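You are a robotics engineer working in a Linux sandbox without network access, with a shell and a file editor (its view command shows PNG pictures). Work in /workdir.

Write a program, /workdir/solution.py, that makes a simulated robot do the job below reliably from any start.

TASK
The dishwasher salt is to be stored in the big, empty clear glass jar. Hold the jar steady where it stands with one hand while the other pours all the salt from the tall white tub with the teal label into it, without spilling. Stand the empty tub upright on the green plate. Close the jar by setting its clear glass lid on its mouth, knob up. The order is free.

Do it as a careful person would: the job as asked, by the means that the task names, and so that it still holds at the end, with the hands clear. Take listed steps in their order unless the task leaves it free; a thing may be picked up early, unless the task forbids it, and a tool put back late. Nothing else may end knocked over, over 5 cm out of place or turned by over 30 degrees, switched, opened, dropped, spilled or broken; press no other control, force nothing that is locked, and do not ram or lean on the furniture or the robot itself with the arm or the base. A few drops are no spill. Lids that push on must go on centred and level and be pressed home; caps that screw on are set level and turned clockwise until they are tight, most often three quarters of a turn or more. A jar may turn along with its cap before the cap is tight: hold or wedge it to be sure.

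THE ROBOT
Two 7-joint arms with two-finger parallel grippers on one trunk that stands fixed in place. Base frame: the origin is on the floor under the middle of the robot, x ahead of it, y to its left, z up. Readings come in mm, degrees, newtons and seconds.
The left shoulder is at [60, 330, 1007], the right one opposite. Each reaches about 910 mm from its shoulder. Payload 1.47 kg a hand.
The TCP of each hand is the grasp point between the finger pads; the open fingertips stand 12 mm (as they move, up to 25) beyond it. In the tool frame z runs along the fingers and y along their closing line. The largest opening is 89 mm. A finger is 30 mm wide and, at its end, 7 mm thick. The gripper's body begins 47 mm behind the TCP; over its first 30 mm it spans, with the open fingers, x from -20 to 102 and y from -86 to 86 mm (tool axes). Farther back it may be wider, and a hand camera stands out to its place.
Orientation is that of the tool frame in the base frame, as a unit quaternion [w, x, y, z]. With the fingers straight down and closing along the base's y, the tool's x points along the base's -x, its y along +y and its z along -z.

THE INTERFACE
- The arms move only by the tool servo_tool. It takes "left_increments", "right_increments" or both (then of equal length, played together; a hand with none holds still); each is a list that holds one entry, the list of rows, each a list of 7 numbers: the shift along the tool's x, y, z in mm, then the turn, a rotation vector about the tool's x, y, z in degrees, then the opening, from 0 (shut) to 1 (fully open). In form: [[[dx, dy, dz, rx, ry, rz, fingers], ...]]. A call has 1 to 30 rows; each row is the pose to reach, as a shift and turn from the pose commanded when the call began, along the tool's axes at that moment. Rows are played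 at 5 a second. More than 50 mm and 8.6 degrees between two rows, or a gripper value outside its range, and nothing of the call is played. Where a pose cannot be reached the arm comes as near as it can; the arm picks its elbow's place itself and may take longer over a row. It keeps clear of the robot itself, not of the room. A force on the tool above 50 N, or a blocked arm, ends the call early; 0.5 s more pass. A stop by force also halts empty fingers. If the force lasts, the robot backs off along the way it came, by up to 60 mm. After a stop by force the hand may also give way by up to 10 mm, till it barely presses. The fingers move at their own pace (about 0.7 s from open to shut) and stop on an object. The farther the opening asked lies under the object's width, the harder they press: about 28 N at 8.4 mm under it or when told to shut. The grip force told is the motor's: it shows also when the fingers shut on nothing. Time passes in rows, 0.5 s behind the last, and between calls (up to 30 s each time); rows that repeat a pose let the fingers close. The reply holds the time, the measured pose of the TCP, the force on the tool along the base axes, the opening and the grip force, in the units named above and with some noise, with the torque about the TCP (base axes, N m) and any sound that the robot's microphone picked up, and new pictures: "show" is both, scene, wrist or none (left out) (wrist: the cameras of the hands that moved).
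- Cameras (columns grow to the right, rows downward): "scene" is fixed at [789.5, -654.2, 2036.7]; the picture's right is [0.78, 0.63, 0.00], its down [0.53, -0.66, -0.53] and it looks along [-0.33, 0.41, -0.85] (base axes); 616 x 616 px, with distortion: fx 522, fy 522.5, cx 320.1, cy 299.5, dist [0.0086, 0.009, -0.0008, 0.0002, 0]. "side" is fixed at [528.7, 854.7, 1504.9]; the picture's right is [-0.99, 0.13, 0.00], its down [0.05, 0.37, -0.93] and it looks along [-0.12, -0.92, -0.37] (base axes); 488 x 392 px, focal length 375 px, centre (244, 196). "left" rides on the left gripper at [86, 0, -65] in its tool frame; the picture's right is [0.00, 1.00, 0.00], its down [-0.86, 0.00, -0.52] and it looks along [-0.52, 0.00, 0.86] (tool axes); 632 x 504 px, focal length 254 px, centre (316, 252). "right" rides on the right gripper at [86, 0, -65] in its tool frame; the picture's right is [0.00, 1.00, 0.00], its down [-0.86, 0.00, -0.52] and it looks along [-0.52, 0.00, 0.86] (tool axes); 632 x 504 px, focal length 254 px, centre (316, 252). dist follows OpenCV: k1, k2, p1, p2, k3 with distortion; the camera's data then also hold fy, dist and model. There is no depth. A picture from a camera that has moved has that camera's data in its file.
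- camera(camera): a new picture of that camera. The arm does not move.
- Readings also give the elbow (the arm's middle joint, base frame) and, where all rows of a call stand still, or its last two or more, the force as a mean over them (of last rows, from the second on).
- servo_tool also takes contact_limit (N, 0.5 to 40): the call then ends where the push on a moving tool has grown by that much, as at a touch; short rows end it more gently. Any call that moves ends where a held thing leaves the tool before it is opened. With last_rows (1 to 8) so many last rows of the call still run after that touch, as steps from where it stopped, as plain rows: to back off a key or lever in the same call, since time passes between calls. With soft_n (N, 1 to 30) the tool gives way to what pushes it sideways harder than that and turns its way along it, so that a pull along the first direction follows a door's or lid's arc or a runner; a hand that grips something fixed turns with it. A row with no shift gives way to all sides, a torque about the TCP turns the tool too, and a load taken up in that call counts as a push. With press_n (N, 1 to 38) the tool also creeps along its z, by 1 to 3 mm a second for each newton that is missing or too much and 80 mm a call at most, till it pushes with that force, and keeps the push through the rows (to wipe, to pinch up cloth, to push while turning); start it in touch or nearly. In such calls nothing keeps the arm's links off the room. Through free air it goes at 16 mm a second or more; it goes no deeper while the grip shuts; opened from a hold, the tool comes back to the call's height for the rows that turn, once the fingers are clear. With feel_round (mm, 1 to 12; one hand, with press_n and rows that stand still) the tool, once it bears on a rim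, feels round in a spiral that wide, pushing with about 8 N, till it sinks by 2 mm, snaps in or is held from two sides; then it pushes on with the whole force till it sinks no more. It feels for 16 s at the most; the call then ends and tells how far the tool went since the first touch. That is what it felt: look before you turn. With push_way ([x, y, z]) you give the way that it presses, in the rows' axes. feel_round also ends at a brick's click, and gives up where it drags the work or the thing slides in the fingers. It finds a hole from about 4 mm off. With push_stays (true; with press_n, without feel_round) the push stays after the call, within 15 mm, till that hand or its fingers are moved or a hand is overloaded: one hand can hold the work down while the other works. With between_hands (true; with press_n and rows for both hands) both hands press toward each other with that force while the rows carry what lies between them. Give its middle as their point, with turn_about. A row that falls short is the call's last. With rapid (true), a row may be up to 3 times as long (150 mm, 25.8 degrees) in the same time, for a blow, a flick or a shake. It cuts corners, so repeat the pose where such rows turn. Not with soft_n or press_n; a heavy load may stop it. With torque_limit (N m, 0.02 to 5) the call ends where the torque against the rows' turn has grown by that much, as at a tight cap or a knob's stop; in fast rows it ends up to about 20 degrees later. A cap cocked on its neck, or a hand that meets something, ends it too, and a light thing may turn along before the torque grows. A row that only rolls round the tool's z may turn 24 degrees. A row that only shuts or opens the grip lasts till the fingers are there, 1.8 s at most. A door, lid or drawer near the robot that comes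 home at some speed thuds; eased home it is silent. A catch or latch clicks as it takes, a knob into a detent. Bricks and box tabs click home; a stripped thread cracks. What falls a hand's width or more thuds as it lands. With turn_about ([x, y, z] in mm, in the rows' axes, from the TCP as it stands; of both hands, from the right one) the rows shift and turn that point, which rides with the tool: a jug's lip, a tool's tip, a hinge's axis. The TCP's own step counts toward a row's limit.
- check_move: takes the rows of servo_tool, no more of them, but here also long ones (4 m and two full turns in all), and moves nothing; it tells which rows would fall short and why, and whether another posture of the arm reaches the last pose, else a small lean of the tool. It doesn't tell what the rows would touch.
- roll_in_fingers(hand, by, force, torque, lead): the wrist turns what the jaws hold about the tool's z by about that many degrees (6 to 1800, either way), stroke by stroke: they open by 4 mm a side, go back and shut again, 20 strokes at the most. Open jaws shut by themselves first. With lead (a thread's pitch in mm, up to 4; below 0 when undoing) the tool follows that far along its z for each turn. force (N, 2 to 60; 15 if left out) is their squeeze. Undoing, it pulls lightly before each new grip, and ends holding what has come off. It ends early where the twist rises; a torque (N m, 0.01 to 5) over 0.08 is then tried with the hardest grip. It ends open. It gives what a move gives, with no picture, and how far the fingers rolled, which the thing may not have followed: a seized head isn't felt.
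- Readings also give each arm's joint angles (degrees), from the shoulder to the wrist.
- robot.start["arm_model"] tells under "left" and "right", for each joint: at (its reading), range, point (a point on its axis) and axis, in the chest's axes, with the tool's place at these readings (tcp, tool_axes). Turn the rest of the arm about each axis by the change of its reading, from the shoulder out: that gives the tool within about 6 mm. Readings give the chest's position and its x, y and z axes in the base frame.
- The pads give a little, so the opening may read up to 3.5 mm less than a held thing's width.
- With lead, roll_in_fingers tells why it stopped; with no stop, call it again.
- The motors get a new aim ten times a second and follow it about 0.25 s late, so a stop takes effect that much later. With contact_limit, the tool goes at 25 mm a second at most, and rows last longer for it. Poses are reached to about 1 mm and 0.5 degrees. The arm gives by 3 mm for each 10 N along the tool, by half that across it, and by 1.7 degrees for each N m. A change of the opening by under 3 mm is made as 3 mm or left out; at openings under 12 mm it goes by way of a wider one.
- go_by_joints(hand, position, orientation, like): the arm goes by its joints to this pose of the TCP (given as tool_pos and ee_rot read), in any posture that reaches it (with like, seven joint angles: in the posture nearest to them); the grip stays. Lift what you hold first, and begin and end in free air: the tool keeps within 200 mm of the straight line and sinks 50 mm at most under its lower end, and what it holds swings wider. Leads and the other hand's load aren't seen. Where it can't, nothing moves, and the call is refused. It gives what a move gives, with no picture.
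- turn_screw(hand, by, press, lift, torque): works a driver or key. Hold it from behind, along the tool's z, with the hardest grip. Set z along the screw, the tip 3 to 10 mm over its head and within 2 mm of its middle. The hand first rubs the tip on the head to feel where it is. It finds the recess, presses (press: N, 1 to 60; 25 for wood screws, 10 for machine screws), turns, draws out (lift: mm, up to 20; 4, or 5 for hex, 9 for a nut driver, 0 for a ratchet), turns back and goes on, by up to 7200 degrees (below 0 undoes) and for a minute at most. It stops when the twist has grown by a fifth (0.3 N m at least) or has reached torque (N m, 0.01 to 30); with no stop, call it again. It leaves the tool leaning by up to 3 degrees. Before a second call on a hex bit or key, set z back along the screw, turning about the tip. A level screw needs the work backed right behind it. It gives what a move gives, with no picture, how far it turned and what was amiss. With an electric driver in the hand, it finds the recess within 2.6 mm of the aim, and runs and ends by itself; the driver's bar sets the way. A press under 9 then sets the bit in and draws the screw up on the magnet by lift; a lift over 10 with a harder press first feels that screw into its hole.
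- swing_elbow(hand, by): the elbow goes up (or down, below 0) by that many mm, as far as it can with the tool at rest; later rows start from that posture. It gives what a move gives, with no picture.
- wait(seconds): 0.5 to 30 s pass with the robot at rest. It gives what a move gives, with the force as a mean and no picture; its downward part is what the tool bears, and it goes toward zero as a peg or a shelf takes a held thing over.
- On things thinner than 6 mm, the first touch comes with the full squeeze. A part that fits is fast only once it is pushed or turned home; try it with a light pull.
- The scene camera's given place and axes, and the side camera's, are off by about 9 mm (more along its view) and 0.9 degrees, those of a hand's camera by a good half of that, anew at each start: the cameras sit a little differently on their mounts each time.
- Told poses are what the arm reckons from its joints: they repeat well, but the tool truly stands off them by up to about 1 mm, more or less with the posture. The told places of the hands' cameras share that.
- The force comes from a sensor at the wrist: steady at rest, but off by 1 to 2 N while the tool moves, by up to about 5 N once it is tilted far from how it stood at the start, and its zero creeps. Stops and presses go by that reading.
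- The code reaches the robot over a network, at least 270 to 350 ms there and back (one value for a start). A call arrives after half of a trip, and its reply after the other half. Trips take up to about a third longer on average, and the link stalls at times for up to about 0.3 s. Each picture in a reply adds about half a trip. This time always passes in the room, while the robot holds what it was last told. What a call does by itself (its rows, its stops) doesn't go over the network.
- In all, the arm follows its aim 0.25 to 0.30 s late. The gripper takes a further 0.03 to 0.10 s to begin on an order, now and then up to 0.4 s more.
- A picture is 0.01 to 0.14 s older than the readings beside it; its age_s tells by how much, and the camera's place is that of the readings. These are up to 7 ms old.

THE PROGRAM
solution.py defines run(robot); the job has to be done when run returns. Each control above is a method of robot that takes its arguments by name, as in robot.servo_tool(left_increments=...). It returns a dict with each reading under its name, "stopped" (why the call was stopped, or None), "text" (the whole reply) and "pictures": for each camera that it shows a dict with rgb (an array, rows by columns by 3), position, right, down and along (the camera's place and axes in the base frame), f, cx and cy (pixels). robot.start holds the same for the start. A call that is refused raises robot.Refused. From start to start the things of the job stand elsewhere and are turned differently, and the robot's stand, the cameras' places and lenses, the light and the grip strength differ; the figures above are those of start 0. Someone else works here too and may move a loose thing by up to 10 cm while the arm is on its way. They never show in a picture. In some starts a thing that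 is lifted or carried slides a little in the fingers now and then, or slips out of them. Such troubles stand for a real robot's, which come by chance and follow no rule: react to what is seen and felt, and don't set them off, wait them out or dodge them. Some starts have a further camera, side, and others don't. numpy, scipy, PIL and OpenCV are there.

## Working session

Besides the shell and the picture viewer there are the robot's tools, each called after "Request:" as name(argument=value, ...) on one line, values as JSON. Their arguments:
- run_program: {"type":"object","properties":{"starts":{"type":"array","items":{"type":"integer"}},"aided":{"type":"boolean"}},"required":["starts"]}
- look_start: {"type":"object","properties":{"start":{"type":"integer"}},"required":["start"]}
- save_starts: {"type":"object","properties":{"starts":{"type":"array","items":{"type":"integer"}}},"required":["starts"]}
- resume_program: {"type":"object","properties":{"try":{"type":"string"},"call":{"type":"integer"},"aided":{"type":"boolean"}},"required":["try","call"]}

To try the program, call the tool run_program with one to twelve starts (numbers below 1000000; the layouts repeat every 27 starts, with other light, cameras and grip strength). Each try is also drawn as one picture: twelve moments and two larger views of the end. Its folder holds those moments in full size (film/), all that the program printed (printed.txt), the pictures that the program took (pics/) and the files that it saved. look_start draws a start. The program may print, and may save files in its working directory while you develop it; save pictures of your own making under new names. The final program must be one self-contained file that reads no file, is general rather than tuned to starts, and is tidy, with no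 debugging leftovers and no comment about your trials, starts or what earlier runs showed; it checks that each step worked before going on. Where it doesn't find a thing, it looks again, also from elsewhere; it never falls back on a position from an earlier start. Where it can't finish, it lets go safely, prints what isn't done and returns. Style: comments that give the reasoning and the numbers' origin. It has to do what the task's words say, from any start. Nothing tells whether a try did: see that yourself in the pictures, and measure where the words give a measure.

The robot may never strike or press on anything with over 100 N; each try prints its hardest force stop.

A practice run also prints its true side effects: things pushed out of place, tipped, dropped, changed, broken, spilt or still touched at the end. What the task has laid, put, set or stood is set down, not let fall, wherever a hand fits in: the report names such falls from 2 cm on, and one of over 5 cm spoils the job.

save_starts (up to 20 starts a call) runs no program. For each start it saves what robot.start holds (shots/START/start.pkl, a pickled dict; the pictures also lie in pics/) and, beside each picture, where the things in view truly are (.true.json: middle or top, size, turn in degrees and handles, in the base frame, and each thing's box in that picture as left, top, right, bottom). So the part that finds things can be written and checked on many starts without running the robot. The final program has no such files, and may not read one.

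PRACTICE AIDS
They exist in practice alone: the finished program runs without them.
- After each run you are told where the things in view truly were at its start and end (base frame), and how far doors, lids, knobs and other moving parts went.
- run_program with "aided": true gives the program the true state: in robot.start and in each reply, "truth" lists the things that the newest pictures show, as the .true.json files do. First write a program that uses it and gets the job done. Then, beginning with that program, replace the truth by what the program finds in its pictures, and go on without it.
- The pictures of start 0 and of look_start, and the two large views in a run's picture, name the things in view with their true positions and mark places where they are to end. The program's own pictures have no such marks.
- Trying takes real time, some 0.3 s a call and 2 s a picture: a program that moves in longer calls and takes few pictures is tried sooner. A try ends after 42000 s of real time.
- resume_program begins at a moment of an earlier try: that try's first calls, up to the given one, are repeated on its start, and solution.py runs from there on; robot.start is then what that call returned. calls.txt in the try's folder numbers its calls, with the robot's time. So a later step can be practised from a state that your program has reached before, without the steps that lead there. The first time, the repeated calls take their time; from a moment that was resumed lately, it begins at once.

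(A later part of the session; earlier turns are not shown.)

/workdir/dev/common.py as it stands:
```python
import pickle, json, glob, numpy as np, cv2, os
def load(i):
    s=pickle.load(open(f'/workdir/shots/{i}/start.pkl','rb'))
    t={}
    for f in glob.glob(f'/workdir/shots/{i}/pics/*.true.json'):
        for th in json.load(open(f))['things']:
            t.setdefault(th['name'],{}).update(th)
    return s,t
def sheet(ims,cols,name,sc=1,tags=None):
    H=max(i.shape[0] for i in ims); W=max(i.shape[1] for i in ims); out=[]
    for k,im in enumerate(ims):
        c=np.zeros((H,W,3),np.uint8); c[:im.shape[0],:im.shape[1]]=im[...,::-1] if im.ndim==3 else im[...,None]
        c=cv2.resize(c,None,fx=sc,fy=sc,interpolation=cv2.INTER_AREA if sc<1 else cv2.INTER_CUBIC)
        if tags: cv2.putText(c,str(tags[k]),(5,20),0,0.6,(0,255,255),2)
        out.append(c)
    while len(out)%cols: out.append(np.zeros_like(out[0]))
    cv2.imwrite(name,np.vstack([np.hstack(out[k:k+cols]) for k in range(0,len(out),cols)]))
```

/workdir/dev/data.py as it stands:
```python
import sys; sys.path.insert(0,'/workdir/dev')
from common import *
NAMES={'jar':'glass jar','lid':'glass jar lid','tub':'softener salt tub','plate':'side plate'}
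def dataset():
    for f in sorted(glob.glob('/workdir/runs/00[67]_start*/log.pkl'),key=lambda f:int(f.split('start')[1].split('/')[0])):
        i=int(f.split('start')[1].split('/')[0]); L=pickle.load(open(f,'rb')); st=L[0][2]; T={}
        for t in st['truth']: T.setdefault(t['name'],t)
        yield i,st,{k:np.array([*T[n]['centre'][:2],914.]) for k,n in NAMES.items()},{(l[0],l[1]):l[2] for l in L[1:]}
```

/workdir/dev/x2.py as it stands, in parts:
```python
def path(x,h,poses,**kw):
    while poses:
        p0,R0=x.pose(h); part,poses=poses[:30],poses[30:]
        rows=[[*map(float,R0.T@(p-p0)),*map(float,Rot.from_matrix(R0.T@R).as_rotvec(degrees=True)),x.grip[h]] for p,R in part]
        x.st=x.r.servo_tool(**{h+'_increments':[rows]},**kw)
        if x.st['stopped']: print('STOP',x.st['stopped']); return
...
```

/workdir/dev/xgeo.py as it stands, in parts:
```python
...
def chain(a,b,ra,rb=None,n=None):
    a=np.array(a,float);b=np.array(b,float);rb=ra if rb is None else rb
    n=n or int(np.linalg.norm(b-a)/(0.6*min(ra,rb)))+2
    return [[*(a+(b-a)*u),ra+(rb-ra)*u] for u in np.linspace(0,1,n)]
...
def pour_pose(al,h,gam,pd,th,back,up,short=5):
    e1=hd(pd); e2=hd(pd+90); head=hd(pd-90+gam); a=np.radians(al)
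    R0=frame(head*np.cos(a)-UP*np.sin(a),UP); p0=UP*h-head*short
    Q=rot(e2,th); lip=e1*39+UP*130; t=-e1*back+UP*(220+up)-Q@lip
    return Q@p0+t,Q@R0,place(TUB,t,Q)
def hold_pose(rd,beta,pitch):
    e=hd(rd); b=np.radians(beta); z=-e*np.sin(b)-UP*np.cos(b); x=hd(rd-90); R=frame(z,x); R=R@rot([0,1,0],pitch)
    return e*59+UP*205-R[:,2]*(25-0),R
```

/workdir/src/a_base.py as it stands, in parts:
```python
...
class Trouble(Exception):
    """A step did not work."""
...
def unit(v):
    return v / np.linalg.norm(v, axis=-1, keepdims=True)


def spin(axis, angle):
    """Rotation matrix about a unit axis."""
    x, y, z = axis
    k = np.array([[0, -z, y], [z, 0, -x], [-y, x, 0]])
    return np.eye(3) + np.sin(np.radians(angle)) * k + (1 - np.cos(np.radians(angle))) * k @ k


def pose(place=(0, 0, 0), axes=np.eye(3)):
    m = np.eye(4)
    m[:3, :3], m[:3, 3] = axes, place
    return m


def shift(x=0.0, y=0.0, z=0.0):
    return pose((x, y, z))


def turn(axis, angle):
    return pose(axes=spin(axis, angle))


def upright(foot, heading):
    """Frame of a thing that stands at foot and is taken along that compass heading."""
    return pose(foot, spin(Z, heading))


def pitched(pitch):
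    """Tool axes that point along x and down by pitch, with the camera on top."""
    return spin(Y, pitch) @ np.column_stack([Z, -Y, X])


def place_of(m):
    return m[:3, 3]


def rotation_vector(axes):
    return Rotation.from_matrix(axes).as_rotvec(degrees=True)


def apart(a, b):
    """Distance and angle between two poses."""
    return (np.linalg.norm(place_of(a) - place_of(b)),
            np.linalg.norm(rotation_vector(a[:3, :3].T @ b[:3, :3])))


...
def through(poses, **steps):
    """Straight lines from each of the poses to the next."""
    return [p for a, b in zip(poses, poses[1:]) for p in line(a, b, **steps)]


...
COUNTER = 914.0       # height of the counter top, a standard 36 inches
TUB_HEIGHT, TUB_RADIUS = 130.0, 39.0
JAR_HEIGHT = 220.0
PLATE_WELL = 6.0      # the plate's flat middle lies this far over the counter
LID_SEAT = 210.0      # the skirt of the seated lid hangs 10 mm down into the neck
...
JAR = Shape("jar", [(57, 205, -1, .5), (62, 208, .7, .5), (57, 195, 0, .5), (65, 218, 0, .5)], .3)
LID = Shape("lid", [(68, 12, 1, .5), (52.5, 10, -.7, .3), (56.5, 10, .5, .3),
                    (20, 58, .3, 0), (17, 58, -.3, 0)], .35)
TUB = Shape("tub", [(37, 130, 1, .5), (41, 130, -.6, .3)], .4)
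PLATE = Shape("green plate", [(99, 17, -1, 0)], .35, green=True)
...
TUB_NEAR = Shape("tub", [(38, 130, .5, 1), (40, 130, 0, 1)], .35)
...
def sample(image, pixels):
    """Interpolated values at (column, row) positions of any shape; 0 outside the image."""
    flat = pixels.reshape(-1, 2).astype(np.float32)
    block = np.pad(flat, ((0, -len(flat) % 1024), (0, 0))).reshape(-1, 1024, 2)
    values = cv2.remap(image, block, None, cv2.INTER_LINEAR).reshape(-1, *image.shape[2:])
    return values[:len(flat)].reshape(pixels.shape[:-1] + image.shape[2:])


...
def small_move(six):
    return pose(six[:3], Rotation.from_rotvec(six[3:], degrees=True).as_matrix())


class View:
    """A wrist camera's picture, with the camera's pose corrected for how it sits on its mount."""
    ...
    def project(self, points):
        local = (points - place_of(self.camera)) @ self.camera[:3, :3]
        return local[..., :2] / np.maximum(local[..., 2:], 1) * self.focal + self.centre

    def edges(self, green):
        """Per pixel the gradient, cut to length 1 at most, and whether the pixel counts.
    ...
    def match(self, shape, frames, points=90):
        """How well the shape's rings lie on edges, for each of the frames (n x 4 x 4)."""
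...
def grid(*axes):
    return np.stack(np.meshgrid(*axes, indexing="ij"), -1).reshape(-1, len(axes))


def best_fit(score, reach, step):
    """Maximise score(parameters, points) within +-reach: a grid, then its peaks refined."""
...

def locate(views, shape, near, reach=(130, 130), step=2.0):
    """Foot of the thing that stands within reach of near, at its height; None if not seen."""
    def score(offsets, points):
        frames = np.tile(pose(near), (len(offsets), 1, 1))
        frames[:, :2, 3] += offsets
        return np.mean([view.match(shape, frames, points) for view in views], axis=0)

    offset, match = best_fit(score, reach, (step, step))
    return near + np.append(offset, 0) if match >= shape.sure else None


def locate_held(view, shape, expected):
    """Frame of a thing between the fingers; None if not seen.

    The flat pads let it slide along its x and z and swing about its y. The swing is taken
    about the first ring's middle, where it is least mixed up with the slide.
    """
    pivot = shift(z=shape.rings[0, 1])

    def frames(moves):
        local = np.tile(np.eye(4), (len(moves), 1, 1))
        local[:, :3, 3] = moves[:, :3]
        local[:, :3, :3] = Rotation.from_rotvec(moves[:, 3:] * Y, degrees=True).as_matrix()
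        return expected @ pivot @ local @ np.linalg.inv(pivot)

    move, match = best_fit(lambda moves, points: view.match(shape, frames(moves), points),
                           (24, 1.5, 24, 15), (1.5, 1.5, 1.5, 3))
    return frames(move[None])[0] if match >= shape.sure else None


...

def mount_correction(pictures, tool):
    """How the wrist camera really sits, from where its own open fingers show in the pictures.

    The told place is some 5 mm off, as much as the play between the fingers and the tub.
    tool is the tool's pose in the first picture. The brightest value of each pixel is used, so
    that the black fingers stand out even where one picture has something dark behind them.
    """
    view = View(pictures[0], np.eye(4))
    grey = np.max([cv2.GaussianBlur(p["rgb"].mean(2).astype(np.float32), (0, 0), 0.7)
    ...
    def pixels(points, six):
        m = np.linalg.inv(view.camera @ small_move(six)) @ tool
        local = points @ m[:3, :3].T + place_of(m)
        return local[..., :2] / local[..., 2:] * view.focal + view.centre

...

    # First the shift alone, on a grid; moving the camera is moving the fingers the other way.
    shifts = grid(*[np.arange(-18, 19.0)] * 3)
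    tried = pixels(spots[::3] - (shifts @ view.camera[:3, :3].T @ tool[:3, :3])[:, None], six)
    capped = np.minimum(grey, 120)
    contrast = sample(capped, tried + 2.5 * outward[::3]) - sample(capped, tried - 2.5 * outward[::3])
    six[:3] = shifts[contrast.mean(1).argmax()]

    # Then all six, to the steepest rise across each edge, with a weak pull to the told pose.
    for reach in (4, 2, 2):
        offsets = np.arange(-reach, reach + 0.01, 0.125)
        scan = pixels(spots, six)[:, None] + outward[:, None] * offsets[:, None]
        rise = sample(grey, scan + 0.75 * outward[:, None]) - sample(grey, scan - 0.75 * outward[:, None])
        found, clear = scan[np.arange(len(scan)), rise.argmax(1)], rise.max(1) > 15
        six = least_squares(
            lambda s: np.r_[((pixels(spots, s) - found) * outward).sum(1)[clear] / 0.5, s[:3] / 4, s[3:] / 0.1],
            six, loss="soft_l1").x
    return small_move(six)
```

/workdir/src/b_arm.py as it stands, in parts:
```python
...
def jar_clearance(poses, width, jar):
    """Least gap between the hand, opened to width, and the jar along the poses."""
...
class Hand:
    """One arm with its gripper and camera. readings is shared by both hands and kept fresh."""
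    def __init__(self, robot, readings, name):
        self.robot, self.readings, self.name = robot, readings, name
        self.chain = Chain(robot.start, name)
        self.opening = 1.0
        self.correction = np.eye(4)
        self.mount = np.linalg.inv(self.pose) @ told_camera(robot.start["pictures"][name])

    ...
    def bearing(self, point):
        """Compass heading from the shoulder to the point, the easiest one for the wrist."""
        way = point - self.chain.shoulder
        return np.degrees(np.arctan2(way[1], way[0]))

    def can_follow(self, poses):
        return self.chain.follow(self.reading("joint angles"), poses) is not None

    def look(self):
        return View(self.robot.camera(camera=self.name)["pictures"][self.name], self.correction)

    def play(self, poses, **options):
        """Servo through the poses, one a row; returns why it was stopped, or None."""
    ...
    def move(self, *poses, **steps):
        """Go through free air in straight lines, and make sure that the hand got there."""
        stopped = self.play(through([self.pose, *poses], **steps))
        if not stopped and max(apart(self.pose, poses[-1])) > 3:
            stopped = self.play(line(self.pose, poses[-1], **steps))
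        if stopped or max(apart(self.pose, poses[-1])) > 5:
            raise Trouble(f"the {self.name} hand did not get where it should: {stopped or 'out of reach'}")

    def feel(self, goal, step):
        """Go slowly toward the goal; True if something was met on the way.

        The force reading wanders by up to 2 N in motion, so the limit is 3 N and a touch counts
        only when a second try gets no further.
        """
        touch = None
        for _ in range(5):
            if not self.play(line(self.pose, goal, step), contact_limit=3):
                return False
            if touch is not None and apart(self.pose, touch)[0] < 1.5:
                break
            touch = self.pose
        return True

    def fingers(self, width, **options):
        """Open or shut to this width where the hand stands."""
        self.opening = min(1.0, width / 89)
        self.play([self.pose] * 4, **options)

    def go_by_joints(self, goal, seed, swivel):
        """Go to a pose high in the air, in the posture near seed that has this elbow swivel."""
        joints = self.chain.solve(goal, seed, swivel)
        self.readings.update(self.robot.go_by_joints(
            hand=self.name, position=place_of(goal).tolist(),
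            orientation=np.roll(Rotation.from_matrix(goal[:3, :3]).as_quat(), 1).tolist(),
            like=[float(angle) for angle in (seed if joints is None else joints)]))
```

```bash
cd /workdir; python - <<'E'
s=open('src/a_base.py').read()
old=s[s.index('def mount_correction'):]
new='''def tie_points(pictures):
    """For each pair of pictures: the told cameras and the rays to the specks that both show."""
    sift, found = cv2.SIFT_create(contrastThreshold=0.01), []
    for picture in pictures:
        view = View(picture, np.eye(4))
        specks, looks = sift.detectAndCompute(view.grey.astype(np.uint8), view.edges(False)[..., 2].astype(np.uint8))
        flat = (cv2.KeyPoint_convert(specks) - view.centre) / view.focal
        found.append((view.camera, np.column_stack([flat, np.ones(len(flat))]), looks))
    ties = []
    for (camera_a, rays_a, looks_a), (camera_b, rays_b, looks_b) in itertools.combinations(found, 2):
        pairs = np.array([(best.queryIdx, best.trainIdx) for best, second
                          in cv2.BFMatcher().knnMatch(looks_a, looks_b, k=2)
                          if best.distance < 0.7 * second.distance], int).reshape(-1, 2)
        rays = unit(rays_a[pairs[:, 0]]), unit(rays_b[pairs[:, 1]])
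        # What rides with the hand keeps its ray, and a mismatch is off by more than any mount.
        good = ((np.linalg.norm(rays[0] - rays[1], axis=1) > 0.05)
                & (np.abs(ray_gaps(camera_a, camera_b, *rays)) < 0.015))
        ties.append((camera_a, camera_b, rays[0][good], rays[1][good]))
    return ties


def ray_gaps(camera_a, camera_b, rays_a, rays_b):
    """The angle (radians) by which each pair of rays fails to meet."""
    across = unit(np.cross(place_of(camera_b) - place_of(camera_a), rays_a @ camera_a[:3, :3].T))
    return (across * (rays_b @ camera_b[:3, :3].T)).sum(1)


'''+old.replace('''    # Then all six''','''    ties = tie_points(pictures[1:])

    def misfit(s, found, clear):
        gaps = [ray_gaps(a @ small_move(s), b @ small_move(s), *rays) for a, b, *rays in ties]
        return np.r_[((pixels(spots, s) - found) * outward).sum(1)[clear] / FW,
                     np.concatenate(gaps) * view.focal / 0.3, s[:3] / 4, s[3:] / 0.4]

    # Then all six''').replace('''least_squares(
            lambda s: np.r_[((pixels(spots, s) - found) * outward).sum(1)[clear] / 0.5, s[:3] / 4, s[3:] / 0.1],
            six, loss="soft_l1").x''','least_squares(misfit, six, args=(found, clear), loss="soft_l1").x')
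open('src/a_base.py','w').write(s.replace(old,new))
E
cat src/a_base.py src/b_arm.py > dev/sol.py
cat > dev/t2.py <<'E'
import sys; sys.path.insert(0,'/workdir/dev')
import sol; from sol import *
from data import pickle,glob,NAMES
import time
np.set_printoptions(precision=2,suppress=True,linewidth=200)
class Rb: pass
SH={'jar':JAR,'lid':LID,'tub':TUB,'plate':PLATE}
def runs(pat):
    for f in sorted(glob.glob(f'/workdir/runs/{pat}/log.pkl')):
        L=pickle.load(open(f,'rb')); st=L[0][2]; T={}
        for t in st['truth']: T.setdefault(t['name'],t)
        yield f.split('start')[1].split('/')[0],st,{k:np.array([*T[n]['centre'][:2],914.]) for k,n in NAMES.items()},L
if __name__=='__main__':
  for FW in (0.5,2.0):
    sol.FW=FW; E=[]
    for i,st,T,L in runs('008*'):
        rb=Rb(); rb.start=st; o=[]
        for h,things in (('left',('lid','jar')),('right',('tub','plate'))):
            P=[l[2]['pictures'][h] for l in L if l[1]==h]
            H=Hand(rb,dict(st),h); t0=time.time(); c=mount_correction([st['pictures'][h]]+P,H.pose); t1=time.time()-t0
            o+=[rotation_vector(c[:3,:3]),[len(t[2]) for t in tie_points(P)]]
            for n in things:
                p=locate([View(P[2 if n=='jar' else 0],c)],SH[n],T[n],(12,12)); e=np.full(2,np.nan) if p is None else (p-T[n])[:2]; o.append(e.round(1)); E.append(e)
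        print(i,*o,round(t1,1))
    E=np.array(E).reshape(-1,4,2); print('mean',np.nanmean(E,0).ravel(),'sd',np.nanstd(E,0).ravel())
E
python dev/t2.py
```

```text
0 [-0.36 -0.74  0.2 ] [93, 137, 102] [2.  1.2] [2.  1.8] [-0.04 -0.31  0.21] [59, 88, 69] [-0.6  1. ] [0.8 0.6] 0.5
1 [ 0.13  0.18 -0.58] [136, 165, 158] [ 1.8 -0.4] [1.2 0.8] [ 0.33  0.   -0.74] [72, 74, 44] [ 1.3 -0.8] [ 2.8 -0.8] 0.5
10 [ 0.16 -0.46  0.39] [154, 214, 153] [3.6 0.2] [2.8 0.8] [ 0.47 -0.24  0.24] [78, 84, 74] [1.2 1. ] [0.8 0.4] 0.6
15 [-0.07 -0.43 -0.37] [147, 213, 119] [-0.2 -1.2] [0.4 0. ] [-0.1  -0.81  0.87] [36, 101, 49] [-3.2  0. ] [-3.2  1.4] 0.5
18 [ 0.17 -0.02  0.37] [107, 131, 101] [ 4.4 -1.8] [ 0.6 -2.2] [ 0.44 -0.11  0.61] [60, 100, 78] [0.2 0.2] [2.6 0.2] 0.5
19 [0.09 0.02 0.17] [124, 181, 154] [ 1.  -0.6] [ 1.8 -0.4] [-0.48 -0.18 -0.29] [42, 64, 30] [-0.8 -0.8] [1.4 0.2] 0.5
20 [-0.42  0.43  0.44] [138, 184, 129] [-0.4 -1.4] [0.2 0.2] [ 0.55  0.14 -0.25] [63, 115, 73] [1.4 0.6] [ 4.2 -0.6] 0.5
21 [0.35 0.1  0.08] [138, 173, 121] [0.6 0.4] [0.6 0. ] [0.06 0.16 0.04] [72, 114, 109] [1.8 1.8] [2.2 2. ] 0.5
26 [-0.24 -0.08 -0.08] [111, 175, 105] [0.2 0. ] [0.8 0.8] [ 0.16 -0.55 -0.42] [36, 78, 40] [-2.  -0.6] [0.2 0.4] 0.4
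8 [-0.56 -0.71  0.04] [75, 174, 109] [-1.  -0.4] [-1.2 -0.6] [-0.27  0.11 -0.  ] [30, 57, 29] [-1.  0.] [-0.2  0.6] 0.5
mean [ 1.19 -0.4   0.92  0.12 -0.17  0.24  1.17  0.44] sd [1.67 0.88 1.06 1.04 1.56 0.84 1.92 0.78]
0 [-0.36 -0.88  0.06] [93, 137, 102] [2. 2.] [2.2 2.3] [-0.1  -0.26  0.26] [59, 88, 69] [-0.8  0.8] [0.4 0.2] 0.5
1 [ 0.11  0.14 -0.62] [136, 165, 158] [1.6 0. ] [1.2 1. ] [ 0.37  0.02 -0.75] [72, 74, 44] [ 1.6 -0.8] [ 3.  -0.8] 0.4
10 [ 0.17 -0.5   0.36] [154, 214, 153] [3.6 0.6] [2.8 1. ] [ 0.47 -0.25  0.23] [78, 84, 74] [1.2 1. ] [0.9 0.4] 0.5
15 [-0.1  -0.49 -0.42] [147, 213, 119] [-0.6 -0.6] [0.4 0.4] [-0.34 -0.79  0.91] [36, 101, 49] [-4.8 -0.4] [-5.   1.4] 0.5
18 [ 0.22 -0.05  0.37] [107, 131, 101] [ 4.6 -1.8] [ 0.8 -2.2] [ 0.45 -0.19  0.55] [60, 100, 78] [0.2 0.8] [2.8 0.8] 0.5
19 [ 0.1  -0.06  0.1 ] [124, 181, 154] [0.8 0.2] [ 1.8 -0.2] [-0.53 -0.24 -0.38] [42, 64, 30] [-1.2 -0.5] [1.2 0.6] 0.5
20 [-0.47  0.39  0.4 ] [138, 184, 129] [-0.8 -1. ] [0.2 0.6] [ 0.51 -0.03 -0.41] [63, 115, 73] [1. 2.] [4.  0.8] 0.5
21 [0.35 0.11 0.08] [138, 173, 121] [0.4 0.2] [0.6 0. ] [ 0.06  0.1  -0.04] [72, 114, 109] [1.6 2.2] [2.4 2.4] 0.4
26 [-0.15 -0.12 -0.12] [111, 175, 105] [0.8 0.4] [1. 1.] [ 0.33 -0.53 -0.44] [36, 78, 40] [-1.  -0.4] [1.4 0.2] 0.5
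8 [-0.56 -0.79 -0.02] [75, 174, 109] [-1.   0.4] [-1.2 -0.2] [-0.46  0.05 -0.02] [30, 57, 29] [-2.   0.2] [-1.6  1.2] 0.5
mean [ 1.14  0.04  0.96  0.38 -0.44  0.48  0.96  0.73] sd [1.76 0.96 1.08 1.1  1.88 1.   2.48 0.82]
```

```bash
cd /workdir; sed -i 's|\[clear\] / FW|[clear] / 0.5|' src/a_base.py; cat src/a_base.py src/b_arm.py > dev/sol.py
cat > dev/t3.py <<'E'
import sys; sys.path.insert(0,'/workdir/dev')
from t2 import *
R={}
for i,st,T,L in runs('008*'):
    rb=Rb(); rb.start=st; V=[]
    for h in ('left','right'):
        P=[l[2]['pictures'][h] for l in L if l[1]==h]; H=Hand(rb,dict(st),h); c=mount_correction([st['pictures'][h]]+P,H.pose); V+=[View(p,c) for p in P]
    for n,sh in SH.items():
        near=np.array([650,0,914.]); G=grid(np.arange(-280,281,4.),np.arange(-700,701,4.))
        def sc(o,pts):
            F=np.tile(pose(near),(len(o),1,1)); F[:,:2,3]+=o; return np.sort([v.match(sh,F,pts) for v in V],axis=0)[::-1]
        t0=time.time(); S=sc(G,24); t1=time.time()-t0
        for k in (2,3):
            s=S[:k].mean(0); fits=[]
            for _ in range(8):
                b=G[s.argmax()]; s[(np.abs(G-b)<14).all(1)]=-1
                for scale in (2,.8):
                    g=b+grid(np.arange(-2,3),np.arange(-2,3))*scale; f=sc(g,90)[:k].mean(0); b=g[f.argmax()]
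                fits.append((b+near[:2],f.max()))
            tr=max([f for f in fits if np.linalg.norm(f[0]-T[n][:2])<8] or [(T[n][:2]*np.nan,0)],key=lambda f:f[1]); fa=max([f for f in fits if np.linalg.norm(f[0]-T[n][:2])>20] or [(0,0)],key=lambda f:f[1])
            R.setdefault((n,k),[]).append([*(tr[0]-T[n][:2]),tr[1],fa[1],t1])
for k,v in R.items(): v=np.array(v); print(k,'maxerr',np.abs(v[:,:2]).max(0),'true',v[:,2],'false',v[:,3],'t',v[:,4].mean().round(1))
E
python dev/t3.py
```

```text
('jar', 2) maxerr [2.8 2.6] true [0.53 0.53 0.54 0.53 0.5  0.6  0.55 0.58 0.56 0.48] false [0.33 0.29 0.31 0.33 0.23 0.28 0.29 0.32 0.32 0.29] t 1.4
('jar', 3) maxerr [2.8 3. ] true [0.46 0.48 0.49 0.49 0.43 0.57 0.5  0.51 0.49 0.44] false [0.23 0.21 0.21 0.22 0.16 0.19 0.2  0.22 0.22 0.19] t 1.4
('lid', 2) maxerr [3.8 2.2] true [0.58 0.62 0.69 0.64 0.61 0.55 0.67 0.75 0.64 0.67] false [0.32 0.3  0.29 0.29 0.28 0.29 0.31 0.29 0.33 0.29] t 1.4
('lid', 3) maxerr [3.8 2.2] true [0.53 0.55 0.6  0.6  0.55 0.48 0.61 0.67 0.56 0.59] false [0.29 0.29 0.29 0.27 0.27 0.27 0.29 0.29 0.3  0.26] t 1.4
('tub', 2) maxerr [3.2 2. ] true [0.7  0.8  0.77 0.78 0.79 0.76 0.78 0.85 0.78 0.77] false [0.29 0.28 0.27 0.3  0.28 0.27 0.28 0.29 0.28 0.28] t 0.7
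('tub', 3) maxerr [3.2 2. ] true [0.64 0.72 0.72 0.77 0.76 0.71 0.77 0.71 0.65 0.69] false [0.23 0.2  0.24 0.21 0.2  0.21 0.24 0.24 0.18 0.2 ] t 0.7
('plate', 2) maxerr [3.8 2. ] true [0.81 0.82 0.82 0.83 0.81 0.82 0.82 0.82 0.82 0.82] false [0.15 0.   0.   0.   0.   0.   0.17 0.   0.   0.  ] t 0.5
('plate', 3) maxerr [3.8 2. ] true [0.79 0.79 0.79 0.83 0.79 0.82 0.82 0.8  0.82 0.81] false [0.   0.   0.   0.   0.   0.   0.15 0.   0.   0.  ] t 0.5
```

```bash
cd /workdir; python - <<'E'
s=open('src/a_base.py').read()
old=s[s.index('def locate(views'):s.index('def locate_held')]
new='''def locate(views, shape, near, reach, step=2.0):
    """Foot of the thing that stands within reach (x, y) of near, at its height; None if not seen.

    Of several views the best three count: a mug or a dish that mimics a ring in one view stands
    at another height, so the other views don't agree with it.
    """
    def score(offsets, points):
        frames = np.tile(pose(near), (len(offsets), 1, 1))
        frames[:, :2, 3] += offsets
        return np.sort([view.match(shape, frames, points) for view in views], axis=0)[-3:].mean(0)

    offset, match = best_fit(score, reach, (step, step))
    return near + np.append(offset, 0) if match >= shape.sure else None


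'''
s=s.replace(old,new).replace("(20, 58, .3, 0), (17, 58, -.3, 0)], .35)","(20, 58, .3, 0), (17, 58, -.3, 0)], .38)")
open('src/a_base.py','w').write(s)
E
cat > src/c_job.py <<'E'


# ------------------------------------------------------------------------------ grips and paths

HIGH = COUNTER + 310   # at this height a hand, and the tub or lid in it, passes over the open jar
# Places (x, |y|, z) from which the wrist cameras survey the counter, as high as the arms reach.
# They don't lie on one line, so that the three pictures also give the camera's tilt.
STATIONS = np.array([(525, 290, 1295), (500, 200, 1200), (525, 110, 1285)], float)
# Elbow postures to start from: joint angles near them and the swivel. The right elbow stands well
# out, which leaves its wrist the whole roll of the pour.
POSTURES = {"left": ((0, 0, 0, 90, 0, 60, 0), 30), "right": ((-60, 50, 70, 120, -60, 40, 90), 60)}
HEADINGS = (0, 15, -15, 30, -30, 45, -45, 60, -60)   # turns away from the easiest heading


class Grip:
    """How a thing is taken: the tool in its frame, the opening before, the width when held."""

    def __init__(self, shape, near_shape, tool, opening, width, approach):
        self.shape, self.near_shape, self.tool = shape, near_shape, tool
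        self.opening, self.width, self.approach = opening, width, approach


# The tub is taken at half height from the side, 5 mm short of its axis to keep the gripper's body
# off it; 20 degrees of pitch lift the wrist off the counter and let the camera look into the tub.
TUB_GRIP = Grip(TUB, TUB_NEAR, pose((-5, 0, 63), pitched(20)), 89, (70, 83), shift(-75, 0, 30))
# The lid is taken by its knob, 37 mm wide at 60 mm height. At 55 degrees of pitch the arm reaches
# far and the camera looks straight down on the lid.
LID_GRIP = Grip(LID, LID, pose((0, 0, 60), pitched(55)) @ shift(z=-8), 67, (30, 42), shift(z=70))
# The jar is wider than the jaws, so they pinch its lip. They lean out by 35 degrees, as the lip's
# flare does, and 25 degrees toward the robot, which leaves the mouth to the other hand.
JAR_GRIP = Grip(JAR, JAR, pose((59, 0, 205), spin(Y, 35) @ np.column_stack([-Y, -X, -Z]) @ spin(Y, 25))
                @ shift(z=-25), 31, (4, 20), None)
PINCH_SIDE = 70        # compass direction from the jar's axis to the pinch: left and a little ahead
POUR_WAYS = (115, 100, 130, 90)   # compass directions in which the salt may run, best first


def raised(m, height=HIGH):
    return shift(z=max(0.0, height - m[2, 3])) @ m


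def pouring(jar, way, tilt):
    """The tub's frame at this tilt of a pour in the compass direction way.

    The tub turns about its lip. The lip stays 22 mm short of the axis of the 114 mm wide mouth,
    as the salt runs out forward, and sinks as far as keeps the tub's foot 10 mm off the jar.
    The hand points 20 degrees off the tilt's axis, toward the jar, so that it stays off the rim.
    """
    above = np.interp(tilt, (0, 30, 45, 60, 75, 95, 120, 135), (150, 100, 72, 50, 36, 20, 20, 30))
    return (upright(jar, way) @ shift(-22, 0, JAR_HEIGHT + above) @ turn(Y, tilt)
            @ shift(-TUB_RADIUS, 0, -TUB_HEIGHT) @ turn(Z, -70))


def salt_left(view, tub):
    """Whether grains show on the tub's floor, which is smooth when it is bare."""
    spots = grid(*[np.arange(-27, 28.0)] * 2, [5.0])
    spots = spots[np.hypot(spots[:, 0], spots[:, 1]) < 27] @ tub[:3, :3].T + place_of(tub)
    image = np.log(view.grey + 20)
    grains = cv2.GaussianBlur(image, (0, 0), 2) - cv2.GaussianBlur(image, (0, 0), 6)
    return np.percentile(sample(grains, view.project(spots)), 98) > 0.07


# ------------------------------------------------------------------------------------- the job

class Load:
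    """A thing in a hand: how it was gripped, where it stood and how the tool sits on it now."""

    def __init__(self, grip, origin, tool):
        self.grip, self.origin, self.tool = grip, origin, np.linalg.inv(origin) @ tool


class Job:
    def __init__(self, robot):
        self.robot = robot
        readings = dict(robot.start)
        self.left, self.right = Hand(robot, readings, "left"), Hand(robot, readings, "right")
        self.feet = {}     # where each thing was last seen standing
        self.loads = {}    # what each hand holds

    # -- looking

    def stations(self, hand, offset=(0, 0, 0)):
        return [pose(place * (1, np.sign(hand.chain.shoulder[1]), 1), pitched(62))
                for place in STATIONS + offset]

    def survey(self):
        """Calibrate both wrist cameras and find the four things."""
        views = []
        for hand in (self.left, self.right):
            pictures, tool = [self.robot.start["pictures"][hand.name]], hand.start_pose
            stations = self.stations(hand)
            hand.fingers(89)
            hand.go_by_joints(stations[0], *POSTURES[hand.name])
            for station in stations:
                hand.move(station)
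                pictures.append(hand.picture())
            hand.move(stations[0])
            hand.correction = mount_correction(pictures, tool)
            views += [View(picture, hand.correction) for picture in pictures[1:]]
        for shape in (JAR, TUB, PLATE, LID):
            if not self.search(views, shape):
                self.look_around(shape)

    def search(self, views, shape):
        """Look for a thing on all of the counter that the arms reach."""
        foot = locate(views, shape, np.array([650, 0, COUNTER]), (300, 720), 4.0)
        if foot is not None:
            self.feet[shape] = foot
        return foot is not None

    def look_around(self, shape):
        """Search again with the hands that are free, from other places each time."""
        for offset in ((0, 0, 0), (70, -50, -30), (-70, 80, 0)):
            views = []
            for hand in (self.left, self.right):
                if hand not in self.loads:
                    stations = [raised(station) for station in self.stations(hand, offset)]
                    hand.rise()
                    for station in stations:
                        hand.move(station)
                        views.append(hand.look())
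                    hand.move(stations[0])
            if views and self.search(views, shape):
                return
        raise Trouble(f"the {shape.name} was not found")

    def track(self, hand, shape, wide=False):
        """Look at a thing again; True if it is still where it was.

        Its old place is tried first, so that a look-alike nearby can't draw the fit away. With
        wide it is then sought as far as someone may have moved it, and after that everywhere.
        """
        views, old = [hand.look()], self.feet[shape]
        foot = locate(views, shape, old, (10, 10))
        if foot is not None:
            self.feet[shape] = foot
            return np.linalg.norm(foot - old) < 10
        if wide:
            foot = locate(views, shape, old, (130, 130))
            if foot is None:
                self.look_around(shape)
            else:
                self.feet[shape] = foot
        return False

    def watch(self, hand):
        """See how the load sits in the fingers now, as it may have slid."""
        load = self.loads[hand]
        if not self.holds(hand):
            raise Trouble(f"the {load.grip.shape.name} slipped out of the fingers")
        view = hand.look()
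        frame = locate_held(view, load.grip.near_shape, hand.pose @ np.linalg.inv(load.tool))
        if frame is not None:
            load.tool = np.linalg.inv(frame) @ hand.pose
        return view

    def holds(self, hand):
        least, most = self.loads[hand].grip.width
        return least < hand.width < most

    # -- taking and putting

    def choose(self, hand, foot, route, width):
        """The heading for a route at this place that the arm can follow, well clear of the jar."""
        options = []
        for heading in hand.bearing(foot) + np.array(HEADINGS):
            poses = [upright(foot, heading) @ step for step in route]
            if hand.can_follow([raised(poses[0]), *poses]):
                gap = jar_clearance([raised(poses[0]), *poses], width, self.feet[JAR])
                if gap > 15:
                    return heading
                options.append((gap, heading))
        if not options or max(options)[0] < 2:
            raise Trouble(f"the {hand.name} hand has no free way")
        return max(options)[1]

    def approach(self, hand, shape, route, heading, opening):
        """Go down a route, given in the thing's frame, looking at the thing from each stop.

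        Where it has moved, the hand goes back up and starts again. Returns the thing's frame.
        """
        for _ in range(6):
            hand.rise()
            frame = upright(self.feet[shape], heading())
            hand.opening = opening / 89
            hand.move(raised(frame @ route[0]))
            for number, step in enumerate(route):
                hand.move(frame @ step)
                if not self.track(hand, shape, wide=number == 0):
                    break
                frame[:3, 3] = self.feet[shape]
            else:
                return frame
        raise Trouble(f"the {shape.name} was not seen from near by")

    def take(self, hand, grip):
        """Grip the tub or the lid and lift it to the carrying height."""
        shape, before = grip.shape, grip.approach @ grip.tool
        route = [shift(z=HIGH - COUNTER - before[2, 3]) @ before, before]
        frame = self.approach(hand, shape, route, opening=grip.opening, heading=lambda: self.choose(
            hand, self.feet[shape], [*route, grip.tool], grip.opening))
        if hand.feel(frame @ grip.tool, 5):
            raise Trouble(f"the fingers met something on the way to the {shape.name}")
        if locate([hand.look()], grip.near_shape, place_of(frame), (8, 8), 1.0) is None:
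            raise Trouble(f"the {shape.name} is not between the fingers")
        hand.fingers(0)
        self.loads[hand] = Load(grip, frame, hand.pose)
        self.watch(hand)
        hand.move(shift(z=30) @ hand.pose, step=8)
        self.watch(hand)
        hand.move(raised(hand.pose), step=20)
        self.watch(hand)

    def lower(self, hand, frame):
        """Lower the load onto the frame; returns how far above it the load came to rest."""
        hand.move(shift(z=25) @ frame @ self.loads[hand].tool, step=20)
        self.watch(hand)
        goal = frame @ self.loads[hand].tool
        hand.move(shift(z=22) @ goal)
        if not hand.feel(shift(z=-15) @ goal, 2):
            return -np.inf
        return hand.pose[2, 3] - goal[2, 3]

    def let_go(self, hand):
        """Open, draw the fingers straight back and go up."""
        load = self.loads.pop(hand, None)
        hand.fingers(load.grip.opening if load else max(hand.width, 89 * hand.opening))
        hand.move(hand.pose @ shift(z=-60), step=12)
        hand.rise()

    # -- the steps

    def hold_jar(self):
        hand, tool = self.left, JAR_GRIP.tool
        route = [self.overhead(hand, hand.bearing(self.feet[JAR]) - PINCH_SIDE), tool @ shift(z=-50)]
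        frame = self.approach(hand, JAR, route, lambda: PINCH_SIDE, JAR_GRIP.opening)
        if hand.feel(frame @ tool, 5):
            raise Trouble("the fingers met something on the way to the jar's lip")
        hand.fingers(0)
        self.loads[hand] = Load(JAR_GRIP, frame, hand.pose)
        if not self.holds(hand):
            raise Trouble("the jar's lip is not between the fingers")

    def overhead(self, hand, heading):
        """The tool, in a thing's frame, with the camera looking straight down from 410 mm."""
        return upright(410 * Z, heading) @ pose(axes=pitched(59)) @ pose(-place_of(hand.mount))

    def pour(self):
        if self.left not in self.loads:
            self.hold_jar()
        hand, jar = self.right, self.feet[JAR]
        self.take(hand, TUB_GRIP)
        load = self.loads[hand]

        def path(way, tilts):
            return [pouring(jar, way, tilt) @ load.tool for tilt in tilts]

        way = next((way for way in POUR_WAYS if hand.can_follow(path(way, range(0, 136, 15)))), None)
        if way is None:
            raise Trouble("the right arm can't reach the pour")
        for _ in range(3):
            hand.move(*path(way, [0]), step=20)
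            # The salt begins to run at about 90 degrees; from 70 on the tub turns 7.5 degrees a second.
            for tilts in (np.arange(4, 41, 4), np.arange(43, 71, 3), np.r_[71.5:135:1.5, [135] * 5]):
                self.watch(hand)
                if not self.holds(self.left):
                    raise Trouble("the jar is no longer held")
                hand.move(*path(way, tilts))
            hand.move(*path(way, range(130, -1, -5)))
            if not salt_left(self.watch(hand), hand.pose @ np.linalg.inv(load.tool)):
                return
        raise Trouble("salt is left in the tub")

    def stand_tub(self):
        hand = self.right
        if self.left in self.loads:
            self.let_go(self.left)
        if hand not in self.loads:
            self.take(hand, TUB_GRIP)
        for _ in range(5):
            well, tool = self.feet[PLATE] + PLATE_WELL * Z, self.loads[hand].tool
            frame = upright(well, self.choose(hand, well, [tool, tool @ shift(z=-60)], 89))
            hand.rise()
            hand.move(raised(frame @ tool), shift(z=40) @ frame @ tool, step=25)
            seen = locate([self.left.look()], PLATE, self.feet[PLATE], (130, 130), 4.0)
            if seen is not None and np.linalg.norm(seen - self.feet[PLATE]) > 20:
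                self.feet[PLATE] = seen
            elif abs(self.lower(hand, frame)) < 4:
                break
        else:
            raise Trouble("the tub found no footing on the plate")
        self.feet[TUB] = well
        self.let_go(hand)
        views = [hand.look()]
        tub, plate = locate(views, TUB, well, (40, 40)), locate(views, PLATE, well - PLATE_WELL * Z, (130, 130), 4.0)
        if tub is None or plate is None or np.linalg.norm((tub - plate)[:2]) > 35:
            raise Trouble("the tub is not seen standing on the plate")
        hand.move(self.stations(hand)[0])

    def close_jar(self):
        hand = self.left
        self.approach(hand, JAR, [self.overhead(hand, 0)], lambda: hand.bearing(self.feet[JAR]), LID_GRIP.opening)
        self.take(hand, LID_GRIP)
        frame = upright(self.feet[JAR] + LID_SEAT * Z, hand.bearing(self.feet[JAR]))
        hand.move(shift(-130, 0, 0) @ shift(z=50) @ frame @ self.loads[hand].tool, step=25)
        self.watch(hand)
        hand.move(shift(z=50) @ frame @ self.loads[hand].tool, step=25)
        height = self.lower(hand, frame)
        print("lid height", height)
        self.let_go(hand)
        hand.move(upright(self.feet[JAR], hand.bearing(self.feet[JAR])) @ shift(z=30) @ self.overhead(hand, 0))
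        locate([hand.look()], LID, place_of(frame), (20, 20))
        hand.move(raised(hand.pose, COUNTER + 350), self.stations(hand)[0])


def run(robot):
    job = Job(robot)
    job.survey()
    job.pour()
    job.stand_tub()
    job.close_jar()
E
python - <<'E'
s=open('/workdir/src/b_arm.py').read()
s=s.replace('''        self.mount = np.linalg.inv(self.pose)''','''        self.start_pose = self.pose
        self.mount = np.linalg.inv(self.pose)''')
s=s.replace('''    def look(self):
        return View(self.robot.camera(camera=self.name)["pictures"][self.name], self.correction)
''','''    def picture(self):
        return self.robot.camera(camera=self.name)["pictures"][self.name]

    def look(self):
        return View(self.picture(), self.correction)
''')
s=s.replace('''    def feel(self''','''    def rise(self):
        self.move(raised(self.pose), step=25)

    def feel(self''')
s=s.replace('''        stopped = self.play(through([self.pose, *poses], **steps))
''','''        if len(poses) == 1 and max(apart(self.pose, poses[0])) < 0.5:
            return
        stopped = self.play(through([self.pose, *poses], **steps))
''')
open('/workdir/src/b_arm.py','w').write(s)
E
cat > dev/mk.sh <<'E'
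cd /workdir; cat src/a_base.py src/b_arm.py src/c_job.py > dev/sol.py; cat dev/sol.py "$@" > solution.py; python -c "import ast;ast.parse(open('/workdir/solution.py').read())"
E
sh dev/mk.sh dev/hook.py
python - <<'E'
import sys; sys.path.insert(0,'/workdir/dev')
import sol, numpy as np
exec(open('/workdir/dev/kin.py').read()); exec(open('/workdir/dev/xbase.py').read()); exec(open('/workdir/dev/xgeo.py').read())
p,R=hold_pose(70,35,25); print(np.abs(sol.upright(np.zeros(3),70)@sol.JAR_GRIP.tool-sol.pose(p,R)).max())
p,R,_=pour_pose(20,63,20,115,95,22,20); print(np.abs(sol.pouring(np.zeros(3),115,95)@sol.TUB_GRIP.tool-sol.pose(p,R)).max())
E
```

```text
5.329070518200751e-15
3.552713678800501e-15
```

Request:
run_program(starts=[14,18,20,21], aided=true)

```text
start 14: the program ran to its end; ended at 179 s after 92 calls; force stops 0; side effects: none; picture: runs/009_start14/film.png
truly, at the start (base frame, mm): glass jar middle [628.0, 93.0, 1024.0], turned -3.0 degrees; softener salt tub middle [621.0, -142.0, 979.0], turned 40.0 degrees; side plate middle [591.0, -363.0, 924.0], turned -116.0 degrees; glass jar lid middle [676.0, 300.0, 948.0], turned -18.0 degrees
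truly, at the end (base frame, mm): glass jar middle [627.0, 94.0, 1024.0], turned -4.0 degrees; softener salt tub middle [585.0, -363.0, 985.0], turned 22.0 degrees; side plate middle [591.0, -363.0, 924.0], turned -116.0 degrees; glass jar lid middle [629.0, 92.0, 1156.0], turned -38.0 degrees
truly, parts that move: utensil drawer slides from 0 (shut) to 420 (open) mm: 0 at the start, 0 to 0 on the way, 0 at the end; towel drawer slides from 0 (shut) to 420 (open) mm: 0 at the start, 0 to 0 on the way, 0 at the end
lid height 1.8702726676951897

start 18: the program crashed; ended at 146 s after 74 calls; force stops 0; side effects: none; picture: runs/009_start18/film.png
truly, at the start (base frame, mm): glass jar middle [630.0, 50.0, 1024.0], turned -70.0 degrees; softener salt tub middle [642.0, -132.0, 979.0], turned 2.0 degrees; side plate middle [514.0, -310.0, 924.0], turned 90.0 degrees; glass jar lid middle [529.0, 305.0, 948.0], turned 120.0 degrees
truly, at the end (base frame, mm): glass jar middle [626.0, 49.0, 1024.0], turned -73.0 degrees; softener salt tub middle [513.0, -311.0, 985.0], turned -23.0 degrees; side plate middle [514.0, -310.0, 924.0], turned 90.0 degrees; glass jar lid middle [577.0, 289.0, 948.0], turned 119.0 degrees; dish cloth middle [652.0, 532.0, 927.0], its own corners [[572.0, 569.0, 915.0], [585.0, 510.0, 916.0], [719.0, 430.0, 915.0], [728.0, 639.0, 915.0]], 53% lying open; dinner plate middle [860.0, 210.0, 926.0], turned -90.0 degrees; mug middle [755.0, -380.0, 961.0], turned -120.0 degrees
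truly, parts that move: utensil drawer slides from 0 (shut) to 420 (open) mm: 0 at the start, 0 to 0 on the way, 0 at the end

Traceback (most recent call last):
  File "solution.py", line 876, in run
    try: _run(spy)
         ~~~~^^^^^
  File "solution.py", line 842, in run
    job.close_jar()
    ~~~~~~~~~~~~~^^
  File "solution.py", line 824, in close_jar
    self.take(hand, LID_GRIP)
    ~~~~~~~~~^^^^^^^^^^^^^^^^
  File "solution.py", line 726, in take
    raise Trouble(f"the {shape.name} is not between the fingers")
<run_path>.Trouble: the lid is not between the fingers

start 20: the program ran to its end; ended at 179 s after 92 calls; force stops 0; side effects: none; picture: runs/009_start20/film.png
truly, at the start (base frame, mm): glass jar middle [565.0, 35.0, 1024.0], turned -82.0 degrees; softener salt tub middle [765.0, -246.0, 979.0], turned 179.0 degrees; side plate middle [555.0, -284.0, 924.0], turned -78.0 degrees; glass jar lid middle [687.0, 281.0, 948.0], turned -179.0 degrees; dish cloth middle [702.0, 482.0, 927.0], its own corners [[622.0, 519.0, 915.0], [635.0, 460.0, 916.0], [769.0, 380.0, 915.0], [778.0, 589.0, 915.0]], 53% lying open
truly, at the end (base frame, mm): glass jar middle [563.0, 36.0, 1024.0], turned -85.0 degrees; softener salt tub middle [552.0, -285.0, 985.0], turned 177.0 degrees; side plate middle [555.0, -284.0, 924.0], turned -78.0 degrees; glass jar lid middle [565.0, 35.0, 1156.0], turned 155.0 degrees
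truly, parts that move: utensil drawer slides from 0 (shut) to 420 (open) mm: 0 at the start, 0 to 0 on the way, 0 at the end
lid height 0.5492156194532072

start 21: the program crashed; ended at 85 s after 53 calls; force stops 0; side effects: none; picture: runs/009_start21/film.png
truly, at the start (base frame, mm): glass jar middle [561.0, 10.0, 1024.0], turned 23.0 degrees; softener salt tub middle [467.0, -192.0, 979.0], turned -16.0 degrees; side plate middle [515.0, -512.0, 924.0], turned -151.0 degrees; glass jar lid middle [565.0, 248.0, 948.0], turned 145.0 degrees; dish cloth middle [652.0, 482.0, 927.0], its own corners [[572.0, 519.0, 915.0], [585.0, 460.0, 916.0], [719.0, 380.0, 915.0], [728.0, 589.0, 915.0]], 53% lying open
truly, at the end (base frame, mm): glass jar middle [561.0, 10.0, 1024.0], turned 23.0 degrees; softener salt tub middle [467.0, -192.0, 979.0], turned -16.0 degrees; side plate middle [515.0, -512.0, 924.0], turned -151.0 degrees; glass jar lid middle [565.0, 248.0, 948.0], turned 145.0 degrees; dinner plate middle [860.0, 160.0, 926.0], turned -90.0 degrees; side plate middle [810.0, -90.0, 924.0], turned -90.0 degrees; mug middle [755.0, -430.0, 961.0], turned -120.0 degrees

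Traceback (most recent call last):
  File "solution.py", line 876, in run
    try: _run(spy)
         ~~~~^^^^^
  File "solution.py", line 840, in run
    job.pour()
    ~~~~~~~~^^
  File "solution.py", line 771, in pour
    self.hold_jar()
    ~~~~~~~~~~~~~^^
  File "solution.py", line 757, in hold_jar
    frame = self.approach(hand, JAR, route, lambda: PINCH_SIDE, JAR_GRIP.opening)
  File "solution.py", line 715, in approach
    raise Trouble(f"the {shape.name} was not seen from near by")
<run_path>.Trouble: the jar was not seen from near by
```

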